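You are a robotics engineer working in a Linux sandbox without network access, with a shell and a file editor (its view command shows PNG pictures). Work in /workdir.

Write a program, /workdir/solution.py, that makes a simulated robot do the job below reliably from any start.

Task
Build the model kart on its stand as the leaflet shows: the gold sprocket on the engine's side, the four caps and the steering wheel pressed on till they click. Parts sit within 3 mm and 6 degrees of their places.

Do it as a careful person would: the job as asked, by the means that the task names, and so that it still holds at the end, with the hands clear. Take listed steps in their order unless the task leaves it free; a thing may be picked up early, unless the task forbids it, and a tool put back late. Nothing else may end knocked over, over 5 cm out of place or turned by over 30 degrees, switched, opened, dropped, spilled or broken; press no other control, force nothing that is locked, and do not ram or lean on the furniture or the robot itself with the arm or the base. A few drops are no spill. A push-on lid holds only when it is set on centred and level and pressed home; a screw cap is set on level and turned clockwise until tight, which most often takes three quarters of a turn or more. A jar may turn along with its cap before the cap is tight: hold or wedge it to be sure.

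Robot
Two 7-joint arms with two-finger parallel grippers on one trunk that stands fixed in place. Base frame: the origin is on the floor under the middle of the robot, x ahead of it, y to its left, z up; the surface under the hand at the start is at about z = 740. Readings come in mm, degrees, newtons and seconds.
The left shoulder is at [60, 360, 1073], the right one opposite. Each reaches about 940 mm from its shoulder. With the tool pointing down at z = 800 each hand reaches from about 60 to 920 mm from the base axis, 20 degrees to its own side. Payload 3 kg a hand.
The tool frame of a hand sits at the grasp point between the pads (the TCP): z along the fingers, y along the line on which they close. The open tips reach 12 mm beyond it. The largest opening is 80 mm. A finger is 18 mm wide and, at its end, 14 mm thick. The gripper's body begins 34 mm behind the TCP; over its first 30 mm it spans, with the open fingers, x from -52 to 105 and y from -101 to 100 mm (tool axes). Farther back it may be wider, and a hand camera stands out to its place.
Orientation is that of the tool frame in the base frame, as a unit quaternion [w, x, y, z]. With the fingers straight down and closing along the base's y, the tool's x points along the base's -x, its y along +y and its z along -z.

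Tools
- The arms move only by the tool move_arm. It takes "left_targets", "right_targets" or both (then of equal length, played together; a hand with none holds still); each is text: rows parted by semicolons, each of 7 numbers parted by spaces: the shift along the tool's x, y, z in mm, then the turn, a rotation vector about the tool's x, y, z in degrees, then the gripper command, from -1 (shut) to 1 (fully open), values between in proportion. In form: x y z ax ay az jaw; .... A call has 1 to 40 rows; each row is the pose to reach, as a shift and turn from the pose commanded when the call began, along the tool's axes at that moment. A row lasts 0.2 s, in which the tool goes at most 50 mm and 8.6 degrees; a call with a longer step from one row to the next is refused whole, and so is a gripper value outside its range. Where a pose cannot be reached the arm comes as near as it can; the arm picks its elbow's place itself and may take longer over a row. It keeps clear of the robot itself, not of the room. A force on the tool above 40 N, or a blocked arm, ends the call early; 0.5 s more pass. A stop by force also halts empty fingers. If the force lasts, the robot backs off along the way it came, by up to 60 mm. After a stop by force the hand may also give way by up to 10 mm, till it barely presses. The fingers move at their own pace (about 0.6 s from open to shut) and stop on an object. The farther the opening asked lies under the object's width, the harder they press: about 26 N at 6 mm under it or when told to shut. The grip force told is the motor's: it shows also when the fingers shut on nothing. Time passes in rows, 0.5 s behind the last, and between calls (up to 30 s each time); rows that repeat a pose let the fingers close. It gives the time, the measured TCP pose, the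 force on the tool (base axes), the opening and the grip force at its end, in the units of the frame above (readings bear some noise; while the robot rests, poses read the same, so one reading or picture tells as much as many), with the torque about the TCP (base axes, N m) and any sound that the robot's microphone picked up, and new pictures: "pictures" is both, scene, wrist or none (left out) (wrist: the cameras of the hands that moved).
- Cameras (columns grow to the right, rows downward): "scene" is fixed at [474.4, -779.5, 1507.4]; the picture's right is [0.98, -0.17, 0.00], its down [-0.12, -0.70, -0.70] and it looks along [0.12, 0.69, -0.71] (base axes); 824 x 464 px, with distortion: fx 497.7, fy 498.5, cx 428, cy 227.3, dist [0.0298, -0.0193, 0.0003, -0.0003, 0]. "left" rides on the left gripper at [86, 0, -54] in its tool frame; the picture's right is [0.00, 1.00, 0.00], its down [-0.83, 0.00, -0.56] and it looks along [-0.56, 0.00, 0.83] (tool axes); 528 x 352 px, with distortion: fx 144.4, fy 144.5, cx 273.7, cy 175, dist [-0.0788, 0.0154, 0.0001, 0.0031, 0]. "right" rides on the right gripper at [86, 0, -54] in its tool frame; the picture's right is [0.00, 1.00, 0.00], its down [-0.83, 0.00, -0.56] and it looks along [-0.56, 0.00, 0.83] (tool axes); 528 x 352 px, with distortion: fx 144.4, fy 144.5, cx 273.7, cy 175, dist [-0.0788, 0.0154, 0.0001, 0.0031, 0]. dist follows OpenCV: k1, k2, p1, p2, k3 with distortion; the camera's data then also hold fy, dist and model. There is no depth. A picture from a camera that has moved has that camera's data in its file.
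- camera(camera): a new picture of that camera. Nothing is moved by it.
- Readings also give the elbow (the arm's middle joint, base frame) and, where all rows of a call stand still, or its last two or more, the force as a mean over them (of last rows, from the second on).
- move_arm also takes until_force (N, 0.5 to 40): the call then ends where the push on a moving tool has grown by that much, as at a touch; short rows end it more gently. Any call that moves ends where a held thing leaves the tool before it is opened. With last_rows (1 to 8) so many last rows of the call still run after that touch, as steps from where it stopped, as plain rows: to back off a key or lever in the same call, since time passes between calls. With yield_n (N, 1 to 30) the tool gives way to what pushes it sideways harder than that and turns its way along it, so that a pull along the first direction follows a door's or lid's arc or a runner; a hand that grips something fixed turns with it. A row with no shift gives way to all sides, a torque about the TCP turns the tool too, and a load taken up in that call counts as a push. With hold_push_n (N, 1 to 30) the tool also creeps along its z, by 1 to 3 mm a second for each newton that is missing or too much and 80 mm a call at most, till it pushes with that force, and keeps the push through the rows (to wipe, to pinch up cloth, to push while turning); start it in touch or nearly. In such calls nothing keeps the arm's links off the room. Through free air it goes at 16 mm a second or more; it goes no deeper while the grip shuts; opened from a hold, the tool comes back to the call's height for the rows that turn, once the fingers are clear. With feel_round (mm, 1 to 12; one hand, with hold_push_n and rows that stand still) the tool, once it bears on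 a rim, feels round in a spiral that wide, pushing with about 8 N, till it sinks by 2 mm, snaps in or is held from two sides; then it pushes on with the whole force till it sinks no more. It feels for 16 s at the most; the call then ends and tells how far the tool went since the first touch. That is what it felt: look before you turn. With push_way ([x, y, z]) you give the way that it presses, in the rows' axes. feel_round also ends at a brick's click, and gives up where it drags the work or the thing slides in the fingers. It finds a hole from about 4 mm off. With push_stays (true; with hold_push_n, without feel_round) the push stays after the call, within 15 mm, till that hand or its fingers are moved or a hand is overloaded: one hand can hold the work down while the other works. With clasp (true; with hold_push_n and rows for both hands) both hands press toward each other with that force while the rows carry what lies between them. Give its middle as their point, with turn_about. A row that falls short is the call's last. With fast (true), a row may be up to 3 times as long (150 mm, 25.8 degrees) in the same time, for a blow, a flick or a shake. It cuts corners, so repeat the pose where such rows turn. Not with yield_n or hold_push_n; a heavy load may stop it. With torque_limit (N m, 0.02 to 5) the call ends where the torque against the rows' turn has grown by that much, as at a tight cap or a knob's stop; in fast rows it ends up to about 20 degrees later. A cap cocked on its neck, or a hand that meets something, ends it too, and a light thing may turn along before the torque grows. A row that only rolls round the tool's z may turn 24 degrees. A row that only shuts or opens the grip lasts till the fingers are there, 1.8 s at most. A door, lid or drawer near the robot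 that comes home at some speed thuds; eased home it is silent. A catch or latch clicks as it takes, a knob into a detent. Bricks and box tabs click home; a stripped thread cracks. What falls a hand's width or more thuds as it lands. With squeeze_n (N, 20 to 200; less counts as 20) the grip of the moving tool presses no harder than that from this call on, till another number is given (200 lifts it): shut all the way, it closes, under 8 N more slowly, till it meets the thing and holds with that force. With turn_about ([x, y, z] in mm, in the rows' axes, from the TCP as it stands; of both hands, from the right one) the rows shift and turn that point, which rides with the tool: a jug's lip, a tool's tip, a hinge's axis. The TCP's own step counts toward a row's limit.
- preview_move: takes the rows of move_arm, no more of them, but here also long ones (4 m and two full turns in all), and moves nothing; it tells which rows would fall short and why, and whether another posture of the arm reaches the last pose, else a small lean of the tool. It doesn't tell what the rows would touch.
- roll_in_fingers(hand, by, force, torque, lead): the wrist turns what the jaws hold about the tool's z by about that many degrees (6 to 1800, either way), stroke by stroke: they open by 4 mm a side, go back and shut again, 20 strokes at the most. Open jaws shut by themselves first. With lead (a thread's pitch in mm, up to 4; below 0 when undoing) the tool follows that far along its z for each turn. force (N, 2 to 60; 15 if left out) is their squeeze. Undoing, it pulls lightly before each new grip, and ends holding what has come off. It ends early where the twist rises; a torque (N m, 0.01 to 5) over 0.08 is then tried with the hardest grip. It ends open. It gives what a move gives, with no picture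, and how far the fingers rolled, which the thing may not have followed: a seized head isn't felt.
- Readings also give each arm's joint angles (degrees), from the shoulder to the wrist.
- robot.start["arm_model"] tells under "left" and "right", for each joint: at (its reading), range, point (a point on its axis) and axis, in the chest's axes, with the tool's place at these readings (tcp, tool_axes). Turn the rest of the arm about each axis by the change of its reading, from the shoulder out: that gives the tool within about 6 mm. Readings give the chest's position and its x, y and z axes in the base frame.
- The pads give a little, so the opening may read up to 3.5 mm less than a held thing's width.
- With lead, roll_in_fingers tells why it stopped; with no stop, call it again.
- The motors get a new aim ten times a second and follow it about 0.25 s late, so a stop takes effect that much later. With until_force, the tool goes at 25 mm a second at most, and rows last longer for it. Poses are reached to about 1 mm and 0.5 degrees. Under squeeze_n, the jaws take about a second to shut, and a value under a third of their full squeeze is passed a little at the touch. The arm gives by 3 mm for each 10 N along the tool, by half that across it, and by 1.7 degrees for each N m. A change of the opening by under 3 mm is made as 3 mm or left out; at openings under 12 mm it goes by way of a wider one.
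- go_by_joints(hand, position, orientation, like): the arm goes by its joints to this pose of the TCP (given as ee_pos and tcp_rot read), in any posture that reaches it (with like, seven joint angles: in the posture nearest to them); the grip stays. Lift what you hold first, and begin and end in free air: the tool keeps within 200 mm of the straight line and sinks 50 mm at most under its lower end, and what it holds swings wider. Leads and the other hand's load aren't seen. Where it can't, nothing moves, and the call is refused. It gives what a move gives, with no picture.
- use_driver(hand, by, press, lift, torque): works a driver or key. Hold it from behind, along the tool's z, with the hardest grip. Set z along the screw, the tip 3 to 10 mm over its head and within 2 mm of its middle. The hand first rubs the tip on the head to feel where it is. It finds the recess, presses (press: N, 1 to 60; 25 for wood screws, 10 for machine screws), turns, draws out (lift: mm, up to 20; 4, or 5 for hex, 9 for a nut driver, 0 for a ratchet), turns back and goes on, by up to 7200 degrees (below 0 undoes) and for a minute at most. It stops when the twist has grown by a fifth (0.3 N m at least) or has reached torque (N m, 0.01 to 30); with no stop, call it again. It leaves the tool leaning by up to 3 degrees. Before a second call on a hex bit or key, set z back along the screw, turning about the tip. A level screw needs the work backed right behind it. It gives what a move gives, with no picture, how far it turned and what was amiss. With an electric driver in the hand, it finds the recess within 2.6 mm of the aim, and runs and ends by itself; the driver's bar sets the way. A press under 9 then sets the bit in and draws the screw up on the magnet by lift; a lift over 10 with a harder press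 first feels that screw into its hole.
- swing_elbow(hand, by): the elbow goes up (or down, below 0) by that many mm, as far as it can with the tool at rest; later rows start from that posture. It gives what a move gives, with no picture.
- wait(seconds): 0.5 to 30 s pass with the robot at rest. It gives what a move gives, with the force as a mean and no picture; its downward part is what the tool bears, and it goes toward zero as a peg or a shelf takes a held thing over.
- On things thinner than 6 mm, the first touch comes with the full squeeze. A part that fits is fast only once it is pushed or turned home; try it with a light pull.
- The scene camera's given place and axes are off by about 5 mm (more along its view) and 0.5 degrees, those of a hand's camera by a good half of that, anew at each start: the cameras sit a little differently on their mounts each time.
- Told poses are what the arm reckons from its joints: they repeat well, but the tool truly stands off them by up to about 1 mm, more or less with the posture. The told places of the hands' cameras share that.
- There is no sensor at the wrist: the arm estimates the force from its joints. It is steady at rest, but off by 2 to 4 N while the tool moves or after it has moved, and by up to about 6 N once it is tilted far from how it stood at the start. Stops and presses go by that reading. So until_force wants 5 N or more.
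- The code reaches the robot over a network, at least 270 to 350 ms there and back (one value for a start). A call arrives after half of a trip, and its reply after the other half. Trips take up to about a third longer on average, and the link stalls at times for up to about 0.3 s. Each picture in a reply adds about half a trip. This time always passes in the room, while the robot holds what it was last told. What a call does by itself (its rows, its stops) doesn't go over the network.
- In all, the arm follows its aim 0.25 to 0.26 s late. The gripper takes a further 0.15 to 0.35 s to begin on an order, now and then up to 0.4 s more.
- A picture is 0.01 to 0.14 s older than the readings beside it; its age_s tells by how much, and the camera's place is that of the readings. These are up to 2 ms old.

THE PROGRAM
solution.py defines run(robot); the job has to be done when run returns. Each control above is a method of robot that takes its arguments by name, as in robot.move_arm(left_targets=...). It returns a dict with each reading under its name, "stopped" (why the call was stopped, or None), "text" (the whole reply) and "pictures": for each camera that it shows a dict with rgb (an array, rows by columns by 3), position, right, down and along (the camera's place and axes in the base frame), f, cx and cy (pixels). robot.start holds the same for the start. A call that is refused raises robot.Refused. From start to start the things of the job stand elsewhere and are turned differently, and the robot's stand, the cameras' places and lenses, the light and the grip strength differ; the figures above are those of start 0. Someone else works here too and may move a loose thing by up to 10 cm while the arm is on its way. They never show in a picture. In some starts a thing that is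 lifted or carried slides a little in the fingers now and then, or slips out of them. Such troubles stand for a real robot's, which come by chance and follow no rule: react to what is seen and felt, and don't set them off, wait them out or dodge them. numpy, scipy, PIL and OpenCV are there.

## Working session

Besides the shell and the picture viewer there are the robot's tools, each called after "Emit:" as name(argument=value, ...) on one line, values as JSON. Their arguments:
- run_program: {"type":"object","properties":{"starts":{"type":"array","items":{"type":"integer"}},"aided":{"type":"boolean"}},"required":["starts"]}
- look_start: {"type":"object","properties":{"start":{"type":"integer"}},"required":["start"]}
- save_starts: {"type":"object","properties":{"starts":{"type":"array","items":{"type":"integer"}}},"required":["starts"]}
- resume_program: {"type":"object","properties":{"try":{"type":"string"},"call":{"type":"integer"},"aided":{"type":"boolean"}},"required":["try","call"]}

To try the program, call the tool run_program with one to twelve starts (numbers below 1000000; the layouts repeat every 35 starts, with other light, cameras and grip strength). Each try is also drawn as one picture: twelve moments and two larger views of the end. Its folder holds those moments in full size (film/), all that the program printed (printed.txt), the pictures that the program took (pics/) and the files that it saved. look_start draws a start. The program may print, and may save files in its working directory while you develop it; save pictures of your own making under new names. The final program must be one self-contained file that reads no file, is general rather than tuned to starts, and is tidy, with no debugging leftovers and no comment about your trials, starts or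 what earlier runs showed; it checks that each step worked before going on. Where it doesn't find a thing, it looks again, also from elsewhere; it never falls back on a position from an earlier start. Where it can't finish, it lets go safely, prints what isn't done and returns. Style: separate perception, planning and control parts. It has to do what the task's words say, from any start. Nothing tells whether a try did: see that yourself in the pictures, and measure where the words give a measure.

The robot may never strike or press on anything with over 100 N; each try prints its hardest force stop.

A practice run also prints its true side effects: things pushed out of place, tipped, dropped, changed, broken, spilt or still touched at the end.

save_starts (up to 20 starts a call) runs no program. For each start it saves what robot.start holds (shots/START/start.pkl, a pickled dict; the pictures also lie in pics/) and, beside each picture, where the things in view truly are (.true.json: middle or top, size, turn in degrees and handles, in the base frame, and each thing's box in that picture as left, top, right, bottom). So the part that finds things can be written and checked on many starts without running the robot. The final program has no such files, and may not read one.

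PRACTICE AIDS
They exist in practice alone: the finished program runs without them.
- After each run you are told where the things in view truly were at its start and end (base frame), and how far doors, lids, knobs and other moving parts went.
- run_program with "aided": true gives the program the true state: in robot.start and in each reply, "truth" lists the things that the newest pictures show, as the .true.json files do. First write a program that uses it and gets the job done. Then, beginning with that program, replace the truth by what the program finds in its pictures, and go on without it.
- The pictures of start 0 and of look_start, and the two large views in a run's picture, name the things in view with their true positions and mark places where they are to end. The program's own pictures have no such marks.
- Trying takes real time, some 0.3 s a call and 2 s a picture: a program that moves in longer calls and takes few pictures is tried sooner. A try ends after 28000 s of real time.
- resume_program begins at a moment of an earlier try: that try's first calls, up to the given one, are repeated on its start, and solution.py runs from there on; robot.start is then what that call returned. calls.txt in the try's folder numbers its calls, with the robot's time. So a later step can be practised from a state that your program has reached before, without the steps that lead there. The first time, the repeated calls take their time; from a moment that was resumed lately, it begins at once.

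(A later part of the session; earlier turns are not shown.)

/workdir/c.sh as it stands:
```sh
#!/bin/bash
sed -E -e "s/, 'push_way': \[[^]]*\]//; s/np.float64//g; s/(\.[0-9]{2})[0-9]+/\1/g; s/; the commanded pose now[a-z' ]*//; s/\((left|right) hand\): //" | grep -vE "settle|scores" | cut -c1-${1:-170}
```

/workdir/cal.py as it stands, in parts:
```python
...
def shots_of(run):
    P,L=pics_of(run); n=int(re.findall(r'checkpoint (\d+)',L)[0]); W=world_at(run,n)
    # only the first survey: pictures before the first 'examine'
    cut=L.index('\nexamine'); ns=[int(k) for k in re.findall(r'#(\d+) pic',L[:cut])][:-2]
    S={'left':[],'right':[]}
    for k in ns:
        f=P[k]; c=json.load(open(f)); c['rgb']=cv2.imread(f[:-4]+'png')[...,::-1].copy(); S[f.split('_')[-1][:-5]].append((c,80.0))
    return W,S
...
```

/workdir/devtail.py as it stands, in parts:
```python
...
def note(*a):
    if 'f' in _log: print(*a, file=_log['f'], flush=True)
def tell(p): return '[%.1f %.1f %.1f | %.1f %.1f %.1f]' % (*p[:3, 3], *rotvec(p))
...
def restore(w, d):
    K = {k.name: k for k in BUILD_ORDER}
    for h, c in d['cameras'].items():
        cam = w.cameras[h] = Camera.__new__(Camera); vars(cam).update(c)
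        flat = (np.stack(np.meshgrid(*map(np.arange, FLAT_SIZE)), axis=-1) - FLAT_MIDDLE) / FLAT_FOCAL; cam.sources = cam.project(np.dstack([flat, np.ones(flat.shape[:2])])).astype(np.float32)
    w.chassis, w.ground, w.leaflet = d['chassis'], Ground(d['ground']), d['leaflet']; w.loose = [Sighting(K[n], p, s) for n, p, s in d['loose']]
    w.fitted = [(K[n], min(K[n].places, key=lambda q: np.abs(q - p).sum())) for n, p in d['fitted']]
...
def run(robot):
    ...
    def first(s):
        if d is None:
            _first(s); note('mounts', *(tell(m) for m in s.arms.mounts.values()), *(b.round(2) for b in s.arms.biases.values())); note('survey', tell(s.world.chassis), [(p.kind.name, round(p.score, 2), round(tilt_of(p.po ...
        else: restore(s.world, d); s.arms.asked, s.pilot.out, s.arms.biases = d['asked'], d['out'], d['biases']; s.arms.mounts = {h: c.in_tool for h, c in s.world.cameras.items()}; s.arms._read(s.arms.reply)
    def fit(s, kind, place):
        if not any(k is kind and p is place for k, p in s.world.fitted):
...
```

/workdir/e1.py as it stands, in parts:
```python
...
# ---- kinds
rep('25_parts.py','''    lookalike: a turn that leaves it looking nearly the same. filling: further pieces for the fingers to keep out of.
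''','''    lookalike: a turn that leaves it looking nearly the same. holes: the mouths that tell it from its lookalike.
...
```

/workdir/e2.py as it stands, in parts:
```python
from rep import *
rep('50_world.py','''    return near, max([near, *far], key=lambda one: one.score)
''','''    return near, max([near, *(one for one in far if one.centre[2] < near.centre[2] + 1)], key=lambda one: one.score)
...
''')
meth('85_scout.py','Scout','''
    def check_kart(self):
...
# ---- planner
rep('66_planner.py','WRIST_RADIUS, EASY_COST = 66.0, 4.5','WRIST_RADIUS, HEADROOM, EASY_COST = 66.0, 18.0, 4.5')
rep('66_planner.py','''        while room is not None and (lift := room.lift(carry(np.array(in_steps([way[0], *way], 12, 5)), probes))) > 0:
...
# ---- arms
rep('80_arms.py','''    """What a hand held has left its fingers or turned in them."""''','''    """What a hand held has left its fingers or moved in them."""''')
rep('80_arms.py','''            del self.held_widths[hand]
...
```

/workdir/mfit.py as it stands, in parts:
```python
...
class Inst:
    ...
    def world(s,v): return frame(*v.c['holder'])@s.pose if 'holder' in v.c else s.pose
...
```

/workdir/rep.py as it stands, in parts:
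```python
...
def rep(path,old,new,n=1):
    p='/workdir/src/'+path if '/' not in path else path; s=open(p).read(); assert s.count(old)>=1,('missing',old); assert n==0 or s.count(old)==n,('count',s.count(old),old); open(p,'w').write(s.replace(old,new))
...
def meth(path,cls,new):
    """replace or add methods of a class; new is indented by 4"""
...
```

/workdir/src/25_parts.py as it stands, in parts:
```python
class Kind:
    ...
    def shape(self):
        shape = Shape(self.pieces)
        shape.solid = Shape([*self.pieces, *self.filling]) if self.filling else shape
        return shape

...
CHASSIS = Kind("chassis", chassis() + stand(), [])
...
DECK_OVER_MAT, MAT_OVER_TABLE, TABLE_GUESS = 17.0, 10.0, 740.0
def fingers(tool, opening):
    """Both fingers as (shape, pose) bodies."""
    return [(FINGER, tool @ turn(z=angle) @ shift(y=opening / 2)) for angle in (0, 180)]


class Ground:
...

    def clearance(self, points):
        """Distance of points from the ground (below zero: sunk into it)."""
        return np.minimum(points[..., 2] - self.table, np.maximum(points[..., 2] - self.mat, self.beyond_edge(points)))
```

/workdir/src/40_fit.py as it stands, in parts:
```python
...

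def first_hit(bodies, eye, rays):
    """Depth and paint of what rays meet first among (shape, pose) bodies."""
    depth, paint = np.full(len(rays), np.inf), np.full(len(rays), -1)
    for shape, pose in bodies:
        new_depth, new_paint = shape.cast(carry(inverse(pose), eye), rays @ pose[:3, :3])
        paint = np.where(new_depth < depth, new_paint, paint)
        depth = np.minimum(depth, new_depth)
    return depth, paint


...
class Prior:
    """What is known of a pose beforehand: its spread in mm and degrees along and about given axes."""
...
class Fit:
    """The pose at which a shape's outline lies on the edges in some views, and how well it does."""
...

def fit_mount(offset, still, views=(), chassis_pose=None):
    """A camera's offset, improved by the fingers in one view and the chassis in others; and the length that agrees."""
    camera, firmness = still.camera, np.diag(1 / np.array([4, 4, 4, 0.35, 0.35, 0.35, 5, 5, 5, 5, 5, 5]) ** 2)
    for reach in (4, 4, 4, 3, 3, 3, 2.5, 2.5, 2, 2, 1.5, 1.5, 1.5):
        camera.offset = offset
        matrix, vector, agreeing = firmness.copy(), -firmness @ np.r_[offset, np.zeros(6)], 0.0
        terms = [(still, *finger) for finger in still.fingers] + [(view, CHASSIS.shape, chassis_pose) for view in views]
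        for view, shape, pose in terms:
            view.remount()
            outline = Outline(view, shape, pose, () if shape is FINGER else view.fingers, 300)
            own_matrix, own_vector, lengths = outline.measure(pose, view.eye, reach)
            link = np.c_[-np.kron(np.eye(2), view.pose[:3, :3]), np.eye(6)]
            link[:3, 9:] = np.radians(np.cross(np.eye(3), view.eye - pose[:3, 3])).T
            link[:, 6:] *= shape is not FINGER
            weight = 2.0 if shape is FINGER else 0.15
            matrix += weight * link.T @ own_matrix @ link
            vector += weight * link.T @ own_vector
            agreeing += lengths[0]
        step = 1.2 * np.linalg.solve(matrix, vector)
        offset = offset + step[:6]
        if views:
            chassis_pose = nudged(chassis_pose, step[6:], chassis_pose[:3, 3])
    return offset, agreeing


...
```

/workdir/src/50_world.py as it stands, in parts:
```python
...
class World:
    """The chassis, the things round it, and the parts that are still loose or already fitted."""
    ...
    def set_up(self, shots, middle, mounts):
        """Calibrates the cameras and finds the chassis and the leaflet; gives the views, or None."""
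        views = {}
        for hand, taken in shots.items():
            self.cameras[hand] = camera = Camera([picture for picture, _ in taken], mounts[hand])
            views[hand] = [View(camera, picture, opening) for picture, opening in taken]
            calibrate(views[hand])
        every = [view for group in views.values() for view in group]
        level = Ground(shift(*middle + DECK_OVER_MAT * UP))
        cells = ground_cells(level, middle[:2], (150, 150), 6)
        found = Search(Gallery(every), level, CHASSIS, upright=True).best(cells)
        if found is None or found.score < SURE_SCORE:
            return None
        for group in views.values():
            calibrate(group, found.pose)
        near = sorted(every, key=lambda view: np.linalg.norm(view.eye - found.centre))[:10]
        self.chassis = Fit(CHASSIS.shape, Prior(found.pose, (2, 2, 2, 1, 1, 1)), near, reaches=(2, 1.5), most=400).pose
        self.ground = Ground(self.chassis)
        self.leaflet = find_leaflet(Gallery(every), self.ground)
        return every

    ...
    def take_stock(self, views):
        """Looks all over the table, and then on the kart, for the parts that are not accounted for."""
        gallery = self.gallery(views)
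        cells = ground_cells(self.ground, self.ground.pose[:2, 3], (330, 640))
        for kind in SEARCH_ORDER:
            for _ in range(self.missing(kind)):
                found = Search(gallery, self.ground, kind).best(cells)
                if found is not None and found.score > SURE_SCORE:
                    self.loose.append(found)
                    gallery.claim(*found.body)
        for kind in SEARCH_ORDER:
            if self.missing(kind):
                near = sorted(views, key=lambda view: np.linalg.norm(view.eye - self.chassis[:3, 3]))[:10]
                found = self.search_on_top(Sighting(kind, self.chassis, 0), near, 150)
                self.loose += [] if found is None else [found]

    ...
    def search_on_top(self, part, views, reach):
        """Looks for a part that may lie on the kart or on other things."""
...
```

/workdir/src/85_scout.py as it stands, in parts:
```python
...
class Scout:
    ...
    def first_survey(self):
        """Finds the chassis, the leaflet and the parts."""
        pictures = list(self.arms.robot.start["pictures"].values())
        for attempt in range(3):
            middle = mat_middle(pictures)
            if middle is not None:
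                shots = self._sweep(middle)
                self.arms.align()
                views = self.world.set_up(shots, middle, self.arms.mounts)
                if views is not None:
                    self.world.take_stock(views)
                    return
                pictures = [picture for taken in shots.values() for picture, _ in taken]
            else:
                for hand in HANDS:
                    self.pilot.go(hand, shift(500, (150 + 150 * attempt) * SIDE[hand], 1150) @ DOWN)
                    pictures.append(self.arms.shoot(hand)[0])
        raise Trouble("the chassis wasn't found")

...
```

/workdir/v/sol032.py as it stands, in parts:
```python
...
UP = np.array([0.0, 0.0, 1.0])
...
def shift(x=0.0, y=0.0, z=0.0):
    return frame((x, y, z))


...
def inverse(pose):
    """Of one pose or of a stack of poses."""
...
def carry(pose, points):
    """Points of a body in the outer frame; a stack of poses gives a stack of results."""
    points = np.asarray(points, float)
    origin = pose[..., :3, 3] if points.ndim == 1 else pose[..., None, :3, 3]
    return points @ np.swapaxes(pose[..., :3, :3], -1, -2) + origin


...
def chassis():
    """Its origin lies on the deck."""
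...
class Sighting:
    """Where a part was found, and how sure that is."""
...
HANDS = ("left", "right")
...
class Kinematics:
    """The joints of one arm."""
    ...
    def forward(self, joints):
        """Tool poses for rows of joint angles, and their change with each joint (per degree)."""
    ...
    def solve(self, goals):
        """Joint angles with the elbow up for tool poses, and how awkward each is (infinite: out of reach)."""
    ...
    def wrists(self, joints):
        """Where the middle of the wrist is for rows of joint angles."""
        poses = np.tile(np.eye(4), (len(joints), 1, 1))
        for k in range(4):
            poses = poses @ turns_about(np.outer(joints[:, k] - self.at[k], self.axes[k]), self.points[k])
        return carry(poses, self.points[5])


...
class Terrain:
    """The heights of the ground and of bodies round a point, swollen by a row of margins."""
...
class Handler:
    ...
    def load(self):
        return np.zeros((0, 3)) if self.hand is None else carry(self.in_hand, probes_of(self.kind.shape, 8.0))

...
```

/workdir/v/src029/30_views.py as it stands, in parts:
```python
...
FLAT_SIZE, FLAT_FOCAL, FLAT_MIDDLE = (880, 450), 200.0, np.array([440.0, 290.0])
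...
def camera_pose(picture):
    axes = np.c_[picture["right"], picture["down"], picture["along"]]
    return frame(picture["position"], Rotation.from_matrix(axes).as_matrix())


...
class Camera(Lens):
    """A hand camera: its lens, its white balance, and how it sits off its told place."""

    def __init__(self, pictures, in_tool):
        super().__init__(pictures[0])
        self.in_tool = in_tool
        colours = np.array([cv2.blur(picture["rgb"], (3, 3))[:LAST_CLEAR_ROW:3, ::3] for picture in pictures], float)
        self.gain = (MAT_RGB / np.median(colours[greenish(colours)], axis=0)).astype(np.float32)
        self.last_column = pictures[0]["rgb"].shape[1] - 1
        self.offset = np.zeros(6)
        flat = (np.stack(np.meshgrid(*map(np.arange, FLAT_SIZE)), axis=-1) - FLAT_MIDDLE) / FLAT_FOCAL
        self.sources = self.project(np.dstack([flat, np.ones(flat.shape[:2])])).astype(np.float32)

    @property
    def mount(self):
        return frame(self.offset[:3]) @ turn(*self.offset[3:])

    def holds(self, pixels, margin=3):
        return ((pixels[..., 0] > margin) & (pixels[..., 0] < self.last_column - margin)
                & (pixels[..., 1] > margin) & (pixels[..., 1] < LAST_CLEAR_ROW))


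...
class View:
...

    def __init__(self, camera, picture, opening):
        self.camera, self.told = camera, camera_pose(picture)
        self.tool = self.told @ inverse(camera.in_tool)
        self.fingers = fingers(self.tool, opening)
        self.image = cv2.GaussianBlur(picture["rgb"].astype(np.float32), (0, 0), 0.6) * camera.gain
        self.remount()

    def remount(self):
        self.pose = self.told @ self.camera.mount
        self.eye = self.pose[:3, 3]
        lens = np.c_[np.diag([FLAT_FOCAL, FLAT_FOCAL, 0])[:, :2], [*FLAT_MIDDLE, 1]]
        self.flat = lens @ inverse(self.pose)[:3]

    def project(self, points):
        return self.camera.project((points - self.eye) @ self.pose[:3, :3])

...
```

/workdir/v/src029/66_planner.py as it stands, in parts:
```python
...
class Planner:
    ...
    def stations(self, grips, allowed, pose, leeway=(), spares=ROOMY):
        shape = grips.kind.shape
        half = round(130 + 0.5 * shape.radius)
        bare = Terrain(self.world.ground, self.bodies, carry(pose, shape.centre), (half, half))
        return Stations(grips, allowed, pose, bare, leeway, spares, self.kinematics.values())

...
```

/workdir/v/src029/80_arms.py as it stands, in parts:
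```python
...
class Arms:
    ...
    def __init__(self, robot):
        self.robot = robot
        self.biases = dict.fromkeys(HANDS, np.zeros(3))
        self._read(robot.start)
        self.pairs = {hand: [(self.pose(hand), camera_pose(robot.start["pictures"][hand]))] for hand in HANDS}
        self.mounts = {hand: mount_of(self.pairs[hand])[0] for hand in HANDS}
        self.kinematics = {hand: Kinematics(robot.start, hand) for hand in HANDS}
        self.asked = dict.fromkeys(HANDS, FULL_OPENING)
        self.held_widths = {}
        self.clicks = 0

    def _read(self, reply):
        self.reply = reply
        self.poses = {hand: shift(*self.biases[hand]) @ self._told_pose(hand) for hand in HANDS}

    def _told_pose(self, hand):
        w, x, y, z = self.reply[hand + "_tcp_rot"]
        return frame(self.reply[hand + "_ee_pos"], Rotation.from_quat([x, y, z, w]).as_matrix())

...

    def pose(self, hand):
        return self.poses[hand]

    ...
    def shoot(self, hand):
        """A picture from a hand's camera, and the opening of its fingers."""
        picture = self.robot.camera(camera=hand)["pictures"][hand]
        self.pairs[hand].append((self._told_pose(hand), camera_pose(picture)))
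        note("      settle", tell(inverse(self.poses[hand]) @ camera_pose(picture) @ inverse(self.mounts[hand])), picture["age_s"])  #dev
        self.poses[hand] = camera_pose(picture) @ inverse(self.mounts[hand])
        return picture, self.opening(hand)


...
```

```bash
cd /workdir && export OMP_NUM_THREADS=1 OPENBLAS_NUM_THREADS=1 && cp -r src v/src033 && python - <<'E'
from rep import *
rep('30_views.py','''    """A hand camera: its lens, its white balance, and how it sits off its told place."""
''','''    """A hand camera: its lens, its white balance, how it sits off its told place, and how far its arm errs (bias)."""
''')
rep('30_views.py',"        self.offset = np.zeros(6)\n","        self.offset, self.bias = np.zeros(6), np.zeros(3)\n")
meth('30_views.py','View','''
    def __init__(self, camera, picture, opening):
        self.camera, self.given, self.opening = camera, camera_pose(picture), opening
        self.image = cv2.GaussianBlur(picture["rgb"].astype(np.float32), (0, 0), 0.6) * camera.gain
        self.remount()

    def remount(self):
        self.told = shift(*self.camera.bias) @ self.given
        self.tool = self.told @ inverse(self.camera.in_tool)
        self.fingers = fingers(self.tool, self.opening)
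        self.pose = self.told @ self.camera.mount
        self.eye = self.pose[:3, 3]
        lens = np.c_[np.diag([FLAT_FOCAL, FLAT_FOCAL, 0])[:, :2], [*FLAT_MIDDLE, 1]]
        self.flat = lens @ inverse(self.pose)[:3]
''')
rep('50_world.py','''        near = sorted(every, key=lambda view: np.linalg.norm(view.eye - found.centre))[:10]
        self.chassis = Fit(CHASSIS.shape, Prior(found.pose, (2, 2, 2, 1, 1, 1)), near, reaches=(2, 1.5), most=400).pose
''','''        self.chassis = reconcile(views.values(), found.pose)
''')
rep('50_world.py','''                near = sorted(views, key=lambda view: np.linalg.norm(view.eye - self.chassis[:3, 3]))[:10]
                found = self.search_on_top(Sighting(kind, self.chassis, 0), near, 150)
''','''                found = self.search_on_top(Sighting(kind, self.chassis, 0), nearest_views(views, self.chassis, 10), 150)
''')
rep('40_fit.py','''def fit_mount(offset, still,''','''def nearest_views(views, pose, count):
    return sorted(views, key=lambda view: np.linalg.norm(view.eye - pose[:3, 3]))[:count]


def reconcile(groups, chassis_pose):
    """Sets the cameras' biases so that all groups of views show the chassis at one pose; gives that pose."""
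    def fitted(views, count, spread):
        near = nearest_views(views, chassis_pose, count)
        return Fit(CHASSIS.shape, Prior(chassis_pose, spread), near, most=400).pose

    spots = np.array([fitted(views, 6, (3, 3, 3, 0.5, 0.5, 0.5))[:3, 3] for views in groups])
    for views, spot in zip(groups, spots):
        views[0].camera.bias = np.clip(spots.mean(0) - spot, -MOST_BIAS, MOST_BIAS)
        for view in views:
            view.remount()
    return fitted(itertools.chain(*groups), 10, (3, 3, 3, 1, 1, 1))


def fit_mount(offset, still,''')
rep('40_fit.py','''def first_hit(bodies''','''MOST_BIAS = 2.0


def first_hit(bodies''')
rep('80_arms.py','''        self.biases = dict.fromkeys(HANDS, np.zeros(3))
''','''        self.biases, self.camera_biases = dict.fromkeys(HANDS, np.zeros(3)), dict.fromkeys(HANDS, np.zeros(3))
''')
rep('80_arms.py','''shift(*self.biases[hand]) @ self._told_pose(hand) for''','''shift(*self.biases[hand] + self.camera_biases[hand]) @ self._told_pose(hand) for''')
rep('80_arms.py','''    def pose(self, hand):
''','''    def follow_cameras(self, cameras):
        """Corrects the hands' readings by the biases that were found for their cameras."""
        self.camera_biases = {hand: camera.bias for hand, camera in cameras.items()}
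        self._read(self.reply)

    def pose(self, hand):
''')
rep('80_arms.py','''        note("      settle", tell(inverse(self.poses[hand]) @ camera_pose(picture) @ inverse(self.mounts[hand])), picture["age_s"])  #dev
        self.poses[hand] = camera_pose(picture) @ inverse(self.mounts[hand])
''','''        note("      settle", tell(inverse(self.poses[hand]) @ shift(*self.camera_biases[hand]) @ camera_pose(picture) @ inverse(self.mounts[hand])), picture["age_s"])  #dev
        self.poses[hand] = shift(*self.camera_biases[hand]) @ camera_pose(picture) @ inverse(self.mounts[hand])
''')
rep('85_scout.py','''                    self.world.take_stock(views)
                    return
''','''                    self.arms.follow_cameras(self.world.cameras)
                    self.world.take_stock(views)
                    return
''')
rep('25_parts.py','''    def clearance(self, points):
        """Distance of points from the ground''','''    def under(self, points):
        """The ground, lowered a little if that is needed for it to lie under the points."""
        ground, sunk = copy.copy(self), np.clip(-self.clearance(points).min(), 0, 4)
        ground.mat, ground.table = self.mat - sunk, self.table - sunk
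        return ground

    def clearance(self, points):
        """Distance of points from the ground''')
rep('66_planner.py','''        half = round(130 + 0.5 * shape.radius)
        bare = Terrain(self.world.ground, self.bodies,''','''        half, ground = round(130 + 0.5 * shape.radius), self.world.ground.under(carry(pose, shape.corners))
        bare = Terrain(ground, self.bodies,''')
rep('/workdir/devtail.py',"vars(cam).update(c)\n","vars(cam).update({'bias': np.zeros(3), **c})\n")
rep('/workdir/devtail.py',"s.arms._read(s.arms.reply)\n","s.arms.follow_cameras(s.world.cameras)\n")
rep('/workdir/devtail.py',"*(b.round(2) for b in s.arms.biases.values()));","*(b.round(2) for b in s.arms.biases.values()), *(b.round(2) for b in s.arms.camera_biases.values()));")
E
grep -n "fingers(" src/*.py | head; grep -n "^def fingers" -A8 src/*.py; ./build.sh; cat > cal6.py <<'E'
from cal import *
for run in sys.argv[1:]:
    W0,S=shots_of(run); W=World(); V=W.set_up(S,W0.chassis[:3,3]-DECK_OVER_MAT*UP,{h:c.in_tool for h,c in W0.cameras.items()})
    print(run,tell(inverse(W0.chassis)@W.chassis),W.chassis[:3,3].round(1),[c.bias.round(1) for c in W.cameras.values()],flush=True)
E
(python cal6.py 033_start163 033_start161 033_start159 > /tmp/a.txt 2>&1 &) ; python cal6.py 033_start162 032_start153 032_start151; sleep 5; cat /tmp/a.txt
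```

```text
src/25_parts.py:102:def fingers(tool, opening):
src/30_views.py:141:        self.fingers = fingers(self.tool, self.opening)
src/62_terrain.py:48:    corners = np.vstack([carry(pose, shape.corners) for shape, pose in fingers(tool, 0)])
src/25_parts.py:102:def fingers(tool, opening):
src/25_parts.py-103-    """Both fingers as (shape, pose) bodies."""
src/25_parts.py-104-    return [(FINGER, tool @ turn(z=angle) @ shift(y=opening / 2)) for angle in (0, 180)]
src/25_parts.py-105-
src/25_parts.py-106-
src/25_parts.py-107-class Ground:
src/25_parts.py-108-    """The table with the kit's board on it."""
src/25_parts.py-109-
src/25_parts.py-110-    def __init__(self, chassis_pose):
033_start162 [-0.7 -1.4 -0.2 | 0.1 0.1 0.0] [643.7  83.7 766.4] [array([-1.4,  0.7, -0.1]), array([ 1.4, -0.7,  0.1])]
032_start153 [0.8 -1.2 -1.3 | 0.0 -0.0 -0.0] [694.4 -66.5 767. ] [array([1.2, 0.8, 1.4]), array([-1.2, -0.8, -1.4])]
032_start151 [0.4 -0.7 -1.0 | -0.0 -0.0 -0.0] [595.1  83.3 766.6] [array([-0.7, -0.4, -1. ]), array([0.7, 0.4, 1. ])]
033_start163 [-1.5 -0.6 -1.5 | 0.0 0.0 0.0] [544.2  83.2 766.9] [array([-0.6,  1.6, -1.5]), array([ 0.6, -1.6,  1.5])]
033_start161 [0.1 1.0 -0.1 | 0.0 0.0 -0.0] [745.3 -66.8 767. ] [array([-1. ,  0.1,  0. ]), array([ 1. , -0.1, -0. ])]
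033_start159 [0.6 -0.0 -0.1 | 0.0 0.0 -0.0] [ 745.9 -116.3  766.7] [array([ 0.1,  0.6, -0. ]), array([-0.1, -0.6,  0. ])]
```

```bash
cd /workdir && cat sl.sh; grep -n "checkpoint" runs/033_start162/log.txt | tail -5; awk '/checkpoint 471/{f=1} f' runs/033_start162/log.txt | grep -v settle | cut -c1-210 | head -120
```

```text
#!/bin/bash
# sl.sh RUN from to [width]: log slice without plain moves
awk -v a="#$2" -v b="#$3" '$1==a{f=1} f{print} $1==b{exit}' runs/$1/log.txt | grep -vE "^   #.* move . [0-9]*r  -> .*[0-9] *$" | ./c.sh ${4:-170}
754:== checkpoint 403 fitted 14 real 639 cpu 99 MB 442
799:== checkpoint 425 fitted 15 real 669 cpu 103 MB 442
875:== checkpoint 466 fitted 16 real 720 cpu 112 MB 442
1400:== checkpoint 781 fitted 17 real 1177 cpu 225 MB 442
1441:== checkpoint 801 fitted 18 real 1197 cpu 228 MB 442
```

```bash
cd /workdir && sed -n 875,990p runs/033_start162/log.txt | grep -v settle | cut -c1-200
```

```text
== checkpoint 466 fitted 16 real 720 cpu 112 MB 442
===== rear bumper
make way? side pod 3.8
   #467 t951 move r 16r  -> [428.5, -498.9, 1050.0] F[-1.3, 0.4, 0.3] w38.6  
   #468 t956 move l 21r  -> [712.6, 566.7, 818.1] F[0.4, 2.1, 0.4] w80.0  
   #469 pic l
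   #470 t958 move l 4r  -> [773.4, 462.9, 818.3] F[1.1, 2.4, -0.6] w80.0  
   #471 pic l
examine rear bumper (1.45, array([0.6, 0.1]), 'at 773.5 531.4 747.5 yaw -4 tilt 90 TRUE umper [-0.5  0.6  1.5] yaw -84.0 tilt 90')
   #472 t965 move l 26r  -> [833.7, 498.5, 818.4] F[-1.5, 1.8, -3.3] w80.0  
   #473 pic l
   #474 t968 move l 4r  -> [773.5, 601.4, 817.1] F[1.1, 1.6, -0.4] w80.0  
   #475 pic l
examine rear bumper (1.41, array([0.4, 0.2]), 'at 773.4 531.7 747.8 yaw 21 tilt 90 TRUE umper [-0.4  0.3  1.2] yaw -84.0 tilt 90')
plan rear bumper ('left', False, False, 6.9, 22.521118004548043, 30.521118004548043, 44.52111800454804, '[756.9 530.0 760.8 | -8.7 176.8 -28.0]', '[-13.1 16.6 13.7 | 82.3 82.3 59.8]')
   #476 t993 move l 7r  -> [756.2, 530.5, 785.9] F[1.2, 0.7, 1.0] w30.7  
   #477 pic l
confirm [-0.2 -0.4 -0.9 | -0.1 3.5 -0.2] 0.65 [0.0 -0.1 -0.1 | -0.1 -0.0 0.1] 0.65 at 773.5 531.6 747.7 yaw -175 tilt 90 TRUE umper [-0.5  0.4  1.3] yaw -84.0 tilt 90
   #478 t996 move l 8r {'until_force': 7.0} -> [757.5, 530.5, 760.8] F[1.0, 2.3, 1.6] w30.7  
   #479 t997 move l 2r {'until_force': 7.0} -> [755.9, 530.1, 760.7] F[1.9, 1.5, 0.7] w30.7  
reach True [0.6 -0.2 0.2 | -0.0 -0.0 -0.2]
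   #480 t998 move l 1r  -> [756.1, 530.3, 761.5] F[2.3, 0.8, 1.4] w22.0  
grip 22.0 22.521118004548043
   #481 t1000 move l 5r {'until_force': 14.0} -> [756.4, 530.4, 776.4] F[1.0, -0.2, -0.6] w21.8  
   #482 t1001 move l 2r  -> [756.2, 530.5, 800.9] F[0.5, 1.3, 0.1] w21.8  
   #483 pic l
in hand [0.3 0.1 -0.2 | 0.1 -0.2 -0.2] 1.24 at 773.2 531.6 787.2 yaw 104 tilt 90 TRUE umper [-0.2  1.4  0.8] yaw 97.0 tilt 91
   #484 t1008 move l 24r  -> [568.9, -159.6, 831.9] F[3.1, -0.2, 1.6] w0.0 row 24 (left hand): the held thing left the tool; the commanded pose i 
SLIP
fell at 587.0 -172.2 833.7 yaw 5 tilt 45
   #485 t1009 move l 1r  -> [569.1, -159.3, 832.1] F[3.0, -0.2, 2.0] w0.0  
   #486 t1010 move l 4r  -> [569.0, -159.4, 856.5] F[3.2, 0.1, -0.8] w0.0  
make way? side pod 3.8
   #487 t1018 move l 18r  -> [428.8, 500.1, 1049.9] F[1.7, 0.7, -1.6] w0.0  
   #488 t1022 move r 14r  -> [494.5, -137.5, 911.5] F[-1.2, 1.1, 1.8] w80.0  
   #489 pic r
   #490 t1024 move r 6r  -> [681.8, -137.6, 911.7] F[-3.2, -0.4, 2.0] w80.0  
   #491 pic r
examine rear bumper (1.39, array([ 67.3, 143.9]), 'at 552.9 -215.5 763.3 yaw 35 tilt 180 TRUE umper [1.1 0.5 0.7] yaw 34.0 tilt 180')
   #492 t1030 move r 22r  -> [623.6, -216.3, 833.5] F[-0.7, 0.3, 0.1] w80.0  
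   #493 pic r
   #494 t1033 move r 4r  -> [519.7, -275.7, 832.7] F[-0.6, -1.5, 1.6] w80.0  
   #495 pic r
examine rear bumper (1.55, array([0.8, 0.1]), 'at 552.3 -215.3 762.9 yaw 35 tilt 180 TRUE umper [1.7 0.3 1.1] yaw 34.0 tilt 180')
plan rear bumper ('right', False, True, 7.0, 17.604073538801458, 31.604073538801458, 37.60407353880146, '[567.4 -237.3 768.3 | -143.1 75.2 38.4]', '[0.0 -26.7 8.4 | -23.5 -23.5 -87.8]')
   #496 t1044 move r 28r  -> [568.4, -237.5, 795.6] F[-1.4, 0.8, 1.6] w31.6  
   #497 pic r
confirm [-0.8 0.3 -0.6 | -0.3 -0.1 0.4] 0.32 [-0.1 -0.1 0.1 | -0.0 0.1 -0.0] 0.62 at 552.3 -215.4 762.8 yaw -145 tilt 180 TRUE umper [1.7 0.4 1.2] yaw 34.0 tilt 180
   #498 t1047 move r 8r {'until_force': 7.0} -> [569.1, -238.1, 767.6] F[-0.3, -0.9, 4.0] w31.6  
   #499 t1049 move r 2r {'until_force': 7.0} -> [568.9, -237.2, 767.9] F[-0.5, -0.6, 3.6] w31.6  
reach True [0.2 -0.6 0.2 | 0.1 -0.1 -0.1]
   #500 t1050 move r 1r  -> [568.8, -238.0, 768.8] F[-0.8, 0.2, 1.8] w17.4  
grip 17.4 17.604073538801458
   #501 t1052 move r 5r {'until_force': 14.0} -> [568.6, -237.0, 783.3] F[-2.0, 0.2, 1.7] w17.4  
   #502 t1053 move r 2r  -> [568.5, -237.7, 808.3] F[-1.1, 0.5, 0.1] w17.4  
   #503 pic r
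in hand [-0.7 0.0 -0.3 | 0.2 -0.2 -0.0] 1.18 at 550.9 -214.0 803.8 yaw -145 tilt 179 TRUE umper [ 2.1 -1.   0.2] yaw 34.0 tilt 180
   #504 t1062 move r 36r  -> [500.1, -28.3, 1005.5] F[-0.1, 1.8, 1.9] w17.4 row 36 (right hand): the arm was blocked (hand on something outside);  {'the right wrist leant on something, up to 37 N': ''
go failed right (30.949020348081973, 0.5497188646156548) [-26.2  65.1  45.7 118.9  89.9 110.2   6.7]
   #505 t1063 move r 3r  -> [499.8, -27.0, 1020.1] F[-0.5, 1.5, 2.8] w17.4  {'the right wrist leant on something, up to 6 N': ''}
   #506 t1065 move r 3r {'until_force': 14.0} -> [499.8, -27.9, 1024.7] F[-0.6, 0.0, 0.5] w17.4  
   #507 t1072 move r 37r  -> [635.5, -184.6, 1023.7] F[-0.9, 0.1, 2.6] w17.4  {'right hand out of reach, approached as far as the arm can': 'row 21 (row 21: the arm is stretched; short by 10.0 mm and 
go failed right (252.044461971577, 73.40579033194959) [ -8.8  76.5  44.9  27.6  18.3 140.2 -78.3]
   #508 t1074 move r 4r  -> [634.8, -185.4, 1019.5] F[-3.5, -0.7, 0.4] w17.4  
   #509 t1078 go_b r 1r {'hand': 'right'} -> [653.4, -270.0, 1020.3] F[-2.5, 1.6, 2.3] w17.4  
   #510 t1080 move r 7r  -> [703.3, -261.8, 793.6] F[-0.5, 0.4, -0.3] w17.4  
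   #511 t1082 move r 7r {'until_force': 7.0} -> [703.9, -262.4, 772.7] F[-2.3, 1.3, -0.5] w17.4  
   #512 t1084 move r 7r {'until_force': 7.0} -> [703.6, -261.2, 768.4] F[-2.2, -0.7, 5.0] w17.4  
   #513 t1086 move r 1r  -> [703.5, -261.2, 768.5] F[-1.0, -0.2, 1.1] w28.4  
   #514 t1088 move r 4r  -> [703.6, -261.1, 791.4] F[-1.0, -1.2, 0.7] w28.4  
make way? side pod 3.8
   #515 t1096 move r 28r  -> [711.4, -168.9, 874.2] F[-0.6, 0.4, 3.1] w80.0  
   #516 pic r
   #517 t1098 move r 6r  -> [711.1, -355.0, 873.5] F[-1.6, 0.2, 2.7] w80.0  
   #518 pic r
examine rear bumper (1.56, array([1.1, 0.2]), 'at 674.3 -261.2 762.8 yaw -90 tilt 180 TRUE umper [ 1.7 -0.8  1.2] yaw 90.0 tilt 180')
   #519 t1105 move r 26r  -> [640.3, -321.3, 833.6] F[-0.1, -0.8, 1.6] w80.0  
   #520 pic r
   #521 t1108 move r 4r  -> [640.6, -201.7, 832.1] F[-1.8, 0.1, -0.1] w80.0  
   #522 pic r
examine rear bumper (1.5, array([0.2, 0.1]), 'at 674.5 -261.1 762.8 yaw -89 tilt 180 TRUE umper [ 1.5 -0.9  1.2] yaw 90.0 tilt 180')
plan rear bumper ('right', False, True, 7.0, 17.604073538801458, 31.604073538801458, 37.60407353880146, '[701.2 -260.8 768.2 | 0.7 -149.9 0.2]', '[0.0 -26.7 8.4 | -23.5 23.5 87.8]')
   #523 t1118 move r 28r  -> [702.3, -261.1, 794.5] F[-0.8, -1.3, 1.1] w31.3  
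   #524 pic r
confirm [-0.0 0.1 0.2 | -0.5 1.1 0.2] 0.37 [-0.0 -0.0 0.1 | -0.0 0.1 0.0] 0.59 at 674.5 -261.1 762.8 yaw -89 tilt 180 TRUE umper [ 1.5 -0.9  1.2] yaw 90.0 tilt 180
   #525 t1121 move r 8r {'until_force': 7.0} -> [702.6, -261.4, 768.3] F[-0.6, -1.4, 4.1] w31.3  
reach True [-0.3 -0.4 -0.4 | -0.0 -0.2 0.1]
   #526 t1122 move r 1r  -> [702.6, -261.3, 768.4] F[-0.7, -1.5, 4.3] w17.4  
grip 17.4 17.604073538801458
   #527 t1124 move r 5r {'until_force': 14.0} -> [702.4, -260.9, 784.0] F[-0.5, 0.0, 0.7] w17.4  
   #528 t1126 move r 2r  -> [702.1, -260.9, 808.0] F[-1.0, -2.7, 0.7] w17.4  
   #529 pic r
in hand [0.6 -0.2 -0.9 | -0.3 -0.8 -0.1] 1.41 at 673.3 -261.2 802.9 yaw -90 tilt 180 TRUE umper [2.7 0.2 1.1] yaw 90.0 tilt 180
   #530 t1135 move r 39r  -> [499.0, -27.2, 1003.2] F[-0.3, 0.8, 2.1] w17.4 row 39 (right hand): the arm was blocked (hand on something outside);  {'the right wrist leant on something, up to 43 N': ''
go failed right (27.966492000952034, 0.15906235825612108) [   7.7   48.1   12.3  121.2  115.3  136.9 -167.1]
   #531 t1136 move r 3r  -> [498.9, -27.7, 1020.2] F[1.1, 1.7, 3.5] w17.4  {'the right wrist leant on something, up to 9 N': ''}
   #532 t1138 go_b r 1r {'hand': 'right'} -> [499.7, -27.4, 1020.1] F[-1.3, 1.5, 0.6] w17.4  
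   #533 t1139 move r 5r  -> [500.1, -27.9, 1003.9] F[-1.2, 0.1, 1.5] w17.4 row 5 (right hand): the arm was blocked (hand on something outside); t {'the right wrist leant on something, up to 39 N': ''}
```

```bash
cd /workdir && export OMP_NUM_THREADS=1 OPENBLAS_NUM_THREADS=1 && cat pf.py; grep -h "leant" runs/0[23]*/log.txt | sed 's/.*{.the //' | cut -c1-50 | sort | uniq -c | sort -rn | head -20; grep -c "hand over True" runs/0[23]*/log.txt | grep -v ":0"; python - <<'E'
from pf import *
D=pickle.load(open('runs/033_start162/state466.pkl','rb'))
K=Kinematics(D['start'],'right'); print(K.low,K.high)
for j in ([-26.2,65.1,45.7,118.9,89.9,110.2,6.7],[7.7,48.1,12.3,121.2,115.3,136.9,-167.1]):
    j=np.array([j]); T=K.forward(j)[0][0]; print(T.round(2), 'wrist',K.wrists(j).round())
    s,a=K.solve([T]); print(s.round(),a,K.wrists(s).round())
print(D['chassis'][:3,3],D['leaflet'][:3,3])
E
```

```text
from rv import *
def planner_for(W,part): return Planner(W,{h:Kinematics(W.d['start'],h) for h in HANDS},part)
def say(plan): return plan and (plan.pick.hand, plan.final, plan.onward is not None, round(plan.cost, 1), plan.width, plan.pick.opening, tell(plan.pick.tool), 'lean %.0f'%tilt_of(plan.pick.tool@turn(y=180)))
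if __name__=='__main__':
  ims=[]
  for run,kind,pt in (('028_start97',AXLE,(694,124,760)),('028_start103',AXLE,(918,123,760)),('028_start99',SEAT,(807,57,764))):
    W,V=survey_views(run)
    G=W.gallery(V); pt=np.array(pt,float); S=Search(G,W.ground,kind)
    if kind is AXLE: f=S.best(ground_cells(W.ground,pt[:2],(60,100)))
    else:
        c=[]
        for r in looks_of(kind).rests:
            for yaw in range(0,360,15):
                p=turn(z=yaw)@r; cc=carry(p,kind.shape.centre); c.append(shift(pt[0]-cc[0],pt[1]-cc[1],W.ground.table)@p)
        c=np.array(c); sc=G.likeness(looks_of(kind),c,np.repeat(G.nearest(pt[None],5),len(c),0))
        fs=sorted((S.settled(c[i]) for i in np.argsort(-sc)[:8]),key=lambda f:-f.score); print([(round(f.score,2),show(f)) for f in fs[:4]]); f=fs[0]
        print([round(tilt_of(r)) for r in looks_of(kind).rests],[round(looks_of(kind).steadiness(r)) for r in looks_of(kind).rests])
        for k in G.nearest(pt[None],5)[0]: ims.append(overlay(V[k],[f.body],pt,kind.shape.radius*1.4,300))
    W.loose.append(f); print(run,round(f.score,2),show(f))
    for dx in (0,-3,3):
        W2=copy.copy(W); W2.leaflet=shift(dx)@W.leaflet
        print('  ',dx,say(planner_for(W2,f).next_carry(W.chassis@kind.places[0])))
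  save(ims,'a.png',5)
      4 right wrist leant on something, up to 7 N': '', 'h
      3 right wrist leant on something, up to 9 N': ''}
      3 right wrist leant on something, up to 8 N': ''}
      3 right wrist leant on something, up to 63 N': '', '
      3 right wrist leant on something, up to 6 N': '', 'h
      2 right wrist leant on something, up to 9 N': '', 'h
      2 right wrist leant on something, up to 8 N': '', 'h
      2 right wrist leant on something, up to 66 N': '', '
      2 right wrist leant on something, up to 6 N': ''}
      2 right wrist leant on something, up to 4 N': '', 'h
      2 right wrist leant on something, up to 38 N': ''}
      2 right wrist leant on something, up to 15 N': '', '
      2 right wrist leant on something, up to 13 N': '', '
      2 right wrist leant on something, up to 12 N': '', '
      1 right wrist leant on something, up to 99 N': '', '
      1 right wrist leant on something, up to 97 N': '', '
      1 right wrist leant on something, up to 93 N': '', '
      1 right wrist leant on something, up to 87 N': '', '
      1 right wrist leant on something, up to 79 N': '', '
      1 right wrist leant on something, up to 75 N': '', '
runs/020_start39/log.txt:1
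runs/020_start57/log.txt:1
runs/021_start57/log.txt:1
runs/030_start144/log.txt:1
runs/030_start148/log.txt:1
runs/033_start167/log.txt:1
[-164.  -99. -164.    6. -164.  -33. -209.] [164.  99. 164. 174. 164. 179. 119.]
[[-0.00000e+00  1.00000e+00 -1.00000e-02  5.00270e+02]
 [-8.70000e-01  0.00000e+00  4.90000e-01 -2.82000e+01]
 [ 4.90000e-01  1.00000e-02  8.70000e-01  1.00505e+03]
 [ 0.00000e+00  0.00000e+00  0.00000e+00  1.00000e+00]] wrist [[ 491. -206.  868.]]
[[ 20.  47.   1. 122. 125. 145.  17.]] [0.00073015] [[ 475. -203.  866.]]
[[-1.00000e-02 -1.00000e+00  0.00000e+00  4.98550e+02]
 [ 8.60000e-01 -0.00000e+00  5.10000e-01 -2.66900e+01]
 [-5.10000e-01  1.00000e-02  8.60000e-01  1.00291e+03]
 [ 0.00000e+00  0.00000e+00  0.00000e+00  1.00000e+00]] wrist [[ 479. -206.  868.]]
[[  20.   47.    1.  122.  125.  144. -162.]] [0.00016804] [[ 472. -204.  867.]]
[645.06316252  83.06053743 766.60860719] [892.56316252 188.06053743 739.60860719]
```

```bash
cd /workdir && grep -c "leant" runs/0[123]*/log.txt | grep -v ":0"; grep -h "go failed" runs/03[023]*/log.txt | wc -l; grep -c "go failed" runs/03[023]*/log.txt | grep -v ":0"; for r in 030_start144 030_start148 033_start167; do echo $r; grep -B14 -A6 "hand over True" runs/$r/log.txt | grep -v settle | cut -c1-150; done
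```

```text
runs/033_start162/log.txt:68
41
runs/033_start159/log.txt:1
runs/033_start162/log.txt:36
runs/033_start163/log.txt:3
runs/033_start167/log.txt:1
030_start144
   #597 t1263 move l 1r  -> [547.7, -26.5, 767.8] F[-0.3, 1.1, -2.0] w22.4  
grip 22.4 22.50297120223331
   #598 t1265 move l 5r {'until_force': 14.0} -> [548.2, -27.6, 784.2] F[0.4, 0.6, -2.3] w22.4  
   #599 t1266 move l 2r  -> [547.5, -26.4, 808.0] F[0.4, 1.3, -1.6] w22.4  
   #600 pic l
in hand [0.5 -0.0 -0.4 | 0.1 1.7 0.2] 1.41 at 546.9 -6.4 793.7 yaw 90 tilt 90 TRUE e pod [1.1 0.4 0.3] yaw 89.0 tilt 90
   #601 t1273 move l 25r  -> [493.5, 21.2, 992.6] F[1.1, 0.4, -0.2] w22.4  
   #602 pic l
in hand [0.1 -0.1 0.2 | 0.1 -0.3 -0.1] 1.42 at 501.0 -0.1 979.7 yaw -90 tilt 60 TRUE e pod [-0.   1.1  0.3] yaw -89.0 tilt 60
   #603 t1278 move r 14r  -> [552.9, -51.3, 1008.3] F[-1.5, -0.6, 1.7] w46.1  
   #604 t1282 move r 16r {'until_force': 7.0} -> [507.2, -20.9, 983.8] F[-1.6, -0.6, 2.6] w46.1  
   #605 t1284 move r 1r  -> [507.4, -21.2, 983.7] F[-1.1, -1.0, 2.4] w26.7  
hand over True 26.7 26.502624179694976 [0.2 0.6 0.4 | -0.0 0.1 0.1]
   #606 t1286 move l 1r  -> [493.6, 20.7, 992.6] F[1.3, 0.9, 0.0] w42.4  
   #607 t1287 move l 5r  -> [462.8, 54.0, 1045.1] F[1.3, 1.2, 0.1] w42.4  
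elbow left [ 45. -14.  -1. 152.  50.   2.  78.] [ -19.   -3.   43.  129. -131.  -22. -114.] [120.0, 320.9, 1392.1]
   #608 t1288 swin l 1r {'hand': 'left', 'by': 300} -> [462.3, 54.0, 1046.1] F[1.2, 1.0, 0.6] w42.4  {'left hand out of reach, approached as far as th
      now [ -19.   -3.   43.  129. -131.  -22. -114.] [120.0, 320.9, 1392.1]
   #609 t1298 move l 38r  -> [430.9, 500.4, 1050.4] F[-1.3, 0.7, -1.3] w42.4  
030_start148
   #490 t1017 move r 1r  -> [655.8, -597.3, 765.9] F[0.6, 0.6, 0.4] w22.6  
grip 22.6 22.803765276756167
   #491 t1019 move r 6r {'until_force': 14.0} -> [655.4, -597.2, 782.8] F[-0.5, -0.2, -1.3] w22.6  
   #492 t1020 move r 2r  -> [656.3, -597.6, 806.9] F[-0.9, 0.4, -0.4] w22.6  
   #493 pic r
in hand [-0.1 0.0 -0.4 | -0.0 1.1 0.3] 0.96 at 646.2 -572.6 804.3 yaw -95 tilt 92 TRUE  cone [-0.2 -0.4 -0.3] yaw -90.0 tilt 92
   #494 t1025 move r 16r  -> [503.1, -26.8, 983.0] F[0.7, 3.8, -2.0] w22.6  
   #495 pic r
in hand [0.1 -0.1 -0.2 | 0.1 -0.1 0.1] 0.74 at 497.7 -0.3 981.2 yaw 1 tilt 30 TRUE  cone [ 1.3 -0.7 -1.2] yaw 0.0 tilt 30
   #496 t1029 move l 14r  -> [468.9, 55.8, 1030.2] F[-0.9, -0.1, 0.4] w52.7  
   #497 t1033 move l 16r {'until_force': 7.0} -> [495.2, 25.1, 985.1] F[-1.7, 1.4, -0.7] w52.7  
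   #498 t1035 move l 1r  -> [495.2, 25.3, 985.2] F[-0.4, 0.6, -0.9] w32.5  
hand over True 32.5 32.30337323804997 [0.5 -0.1 0.5 | -0.1 0.3 0.2]
   #499 t1036 move r 1r  -> [502.8, -26.9, 982.8] F[0.5, 4.3, -3.1] w42.6  
   #500 t1038 move r 5r  -> [555.5, -63.7, 1013.3] F[0.7, 2.3, -1.6] w42.6  
   #501 t1041 move r 14r  -> [428.9, -499.9, 1049.1] F[0.3, 0.0, 0.6] w42.6  
   #502 pic l
in hand [0.4 0.4 0.5 | 0.0 -0.4 -0.1] 1.41 at 498.3 -2.3 980.1 yaw 0 tilt 30 TRUE  cone [ 0.7  1.3 -0.1] yaw 0.0 tilt 30
033_start167
   #490 t1030 move l 1r  -> [535.1, 170.7, 768.4] F[0.7, -0.2, 0.6] w19.5  
grip 19.5 19.803531922767434
   #491 t1032 move l 6r {'until_force': 14.0} -> [534.5, 171.2, 784.8] F[-0.2, -0.5, -0.3] w19.5  
   #492 t1034 move l 2r  -> [534.2, 171.4, 808.0] F[0.4, -0.6, 0.5] w19.5  
   #493 pic l
in hand [-0.4 -0.2 -0.4 | -0.0 -0.1 -0.4] 1.27 at 467.0 156.3 797.7 yaw -176 tilt 90 TRUE umper [1.  0.7 1.3] yaw 155.0 tilt 90
   #494 t1039 move l 15r  -> [508.4, 68.5, 988.4] F[-0.4, -0.5, 1.6] w19.5  
   #495 pic l
in hand [-0.2 0.1 -0.1 | -0.2 0.2 0.3] 1.08 at 501.5 -1.2 980.4 yaw -0 tilt 30 TRUE umper [ 1.5  1.2 -0.4] yaw 0.0 tilt 30
   #496 t1043 move r 13r  -> [473.7, -58.5, 1027.5] F[-1.2, -2.7, 2.8] w38.6  
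   #497 t1047 move r 16r {'until_force': 7.0} -> [500.5, -29.4, 983.5] F[-2.1, -1.1, 2.2] w38.6  
   #498 t1048 move r 1r  -> [500.5, -29.5, 983.0] F[-0.6, -0.4, 2.6] w17.6  
hand over True 17.6 17.604463366718846 [-0.4 0.3 -0.3 | -0.0 -0.1 0.3]
   #499 t1050 move l 1r  -> [508.4, 68.5, 988.4] F[-1.1, 0.0, 2.0] w39.5  
   #500 t1052 move l 5r  -> [560.8, 104.0, 1019.1] F[-1.8, -1.6, 2.2] w39.5  
   #501 t1056 move l 14r  -> [430.8, 501.2, 1049.8] F[0.3, 0.4, 0.4] w39.5  
   #502 pic r
in hand [0.6 0.1 0.3 | -0.1 0.2 0.0] 1.55 at 502.4 -0.3 980.8 yaw -0 tilt 30 TRUE umper [-0.4  0.3 -0.8] yaw 0.0 tilt 30
```

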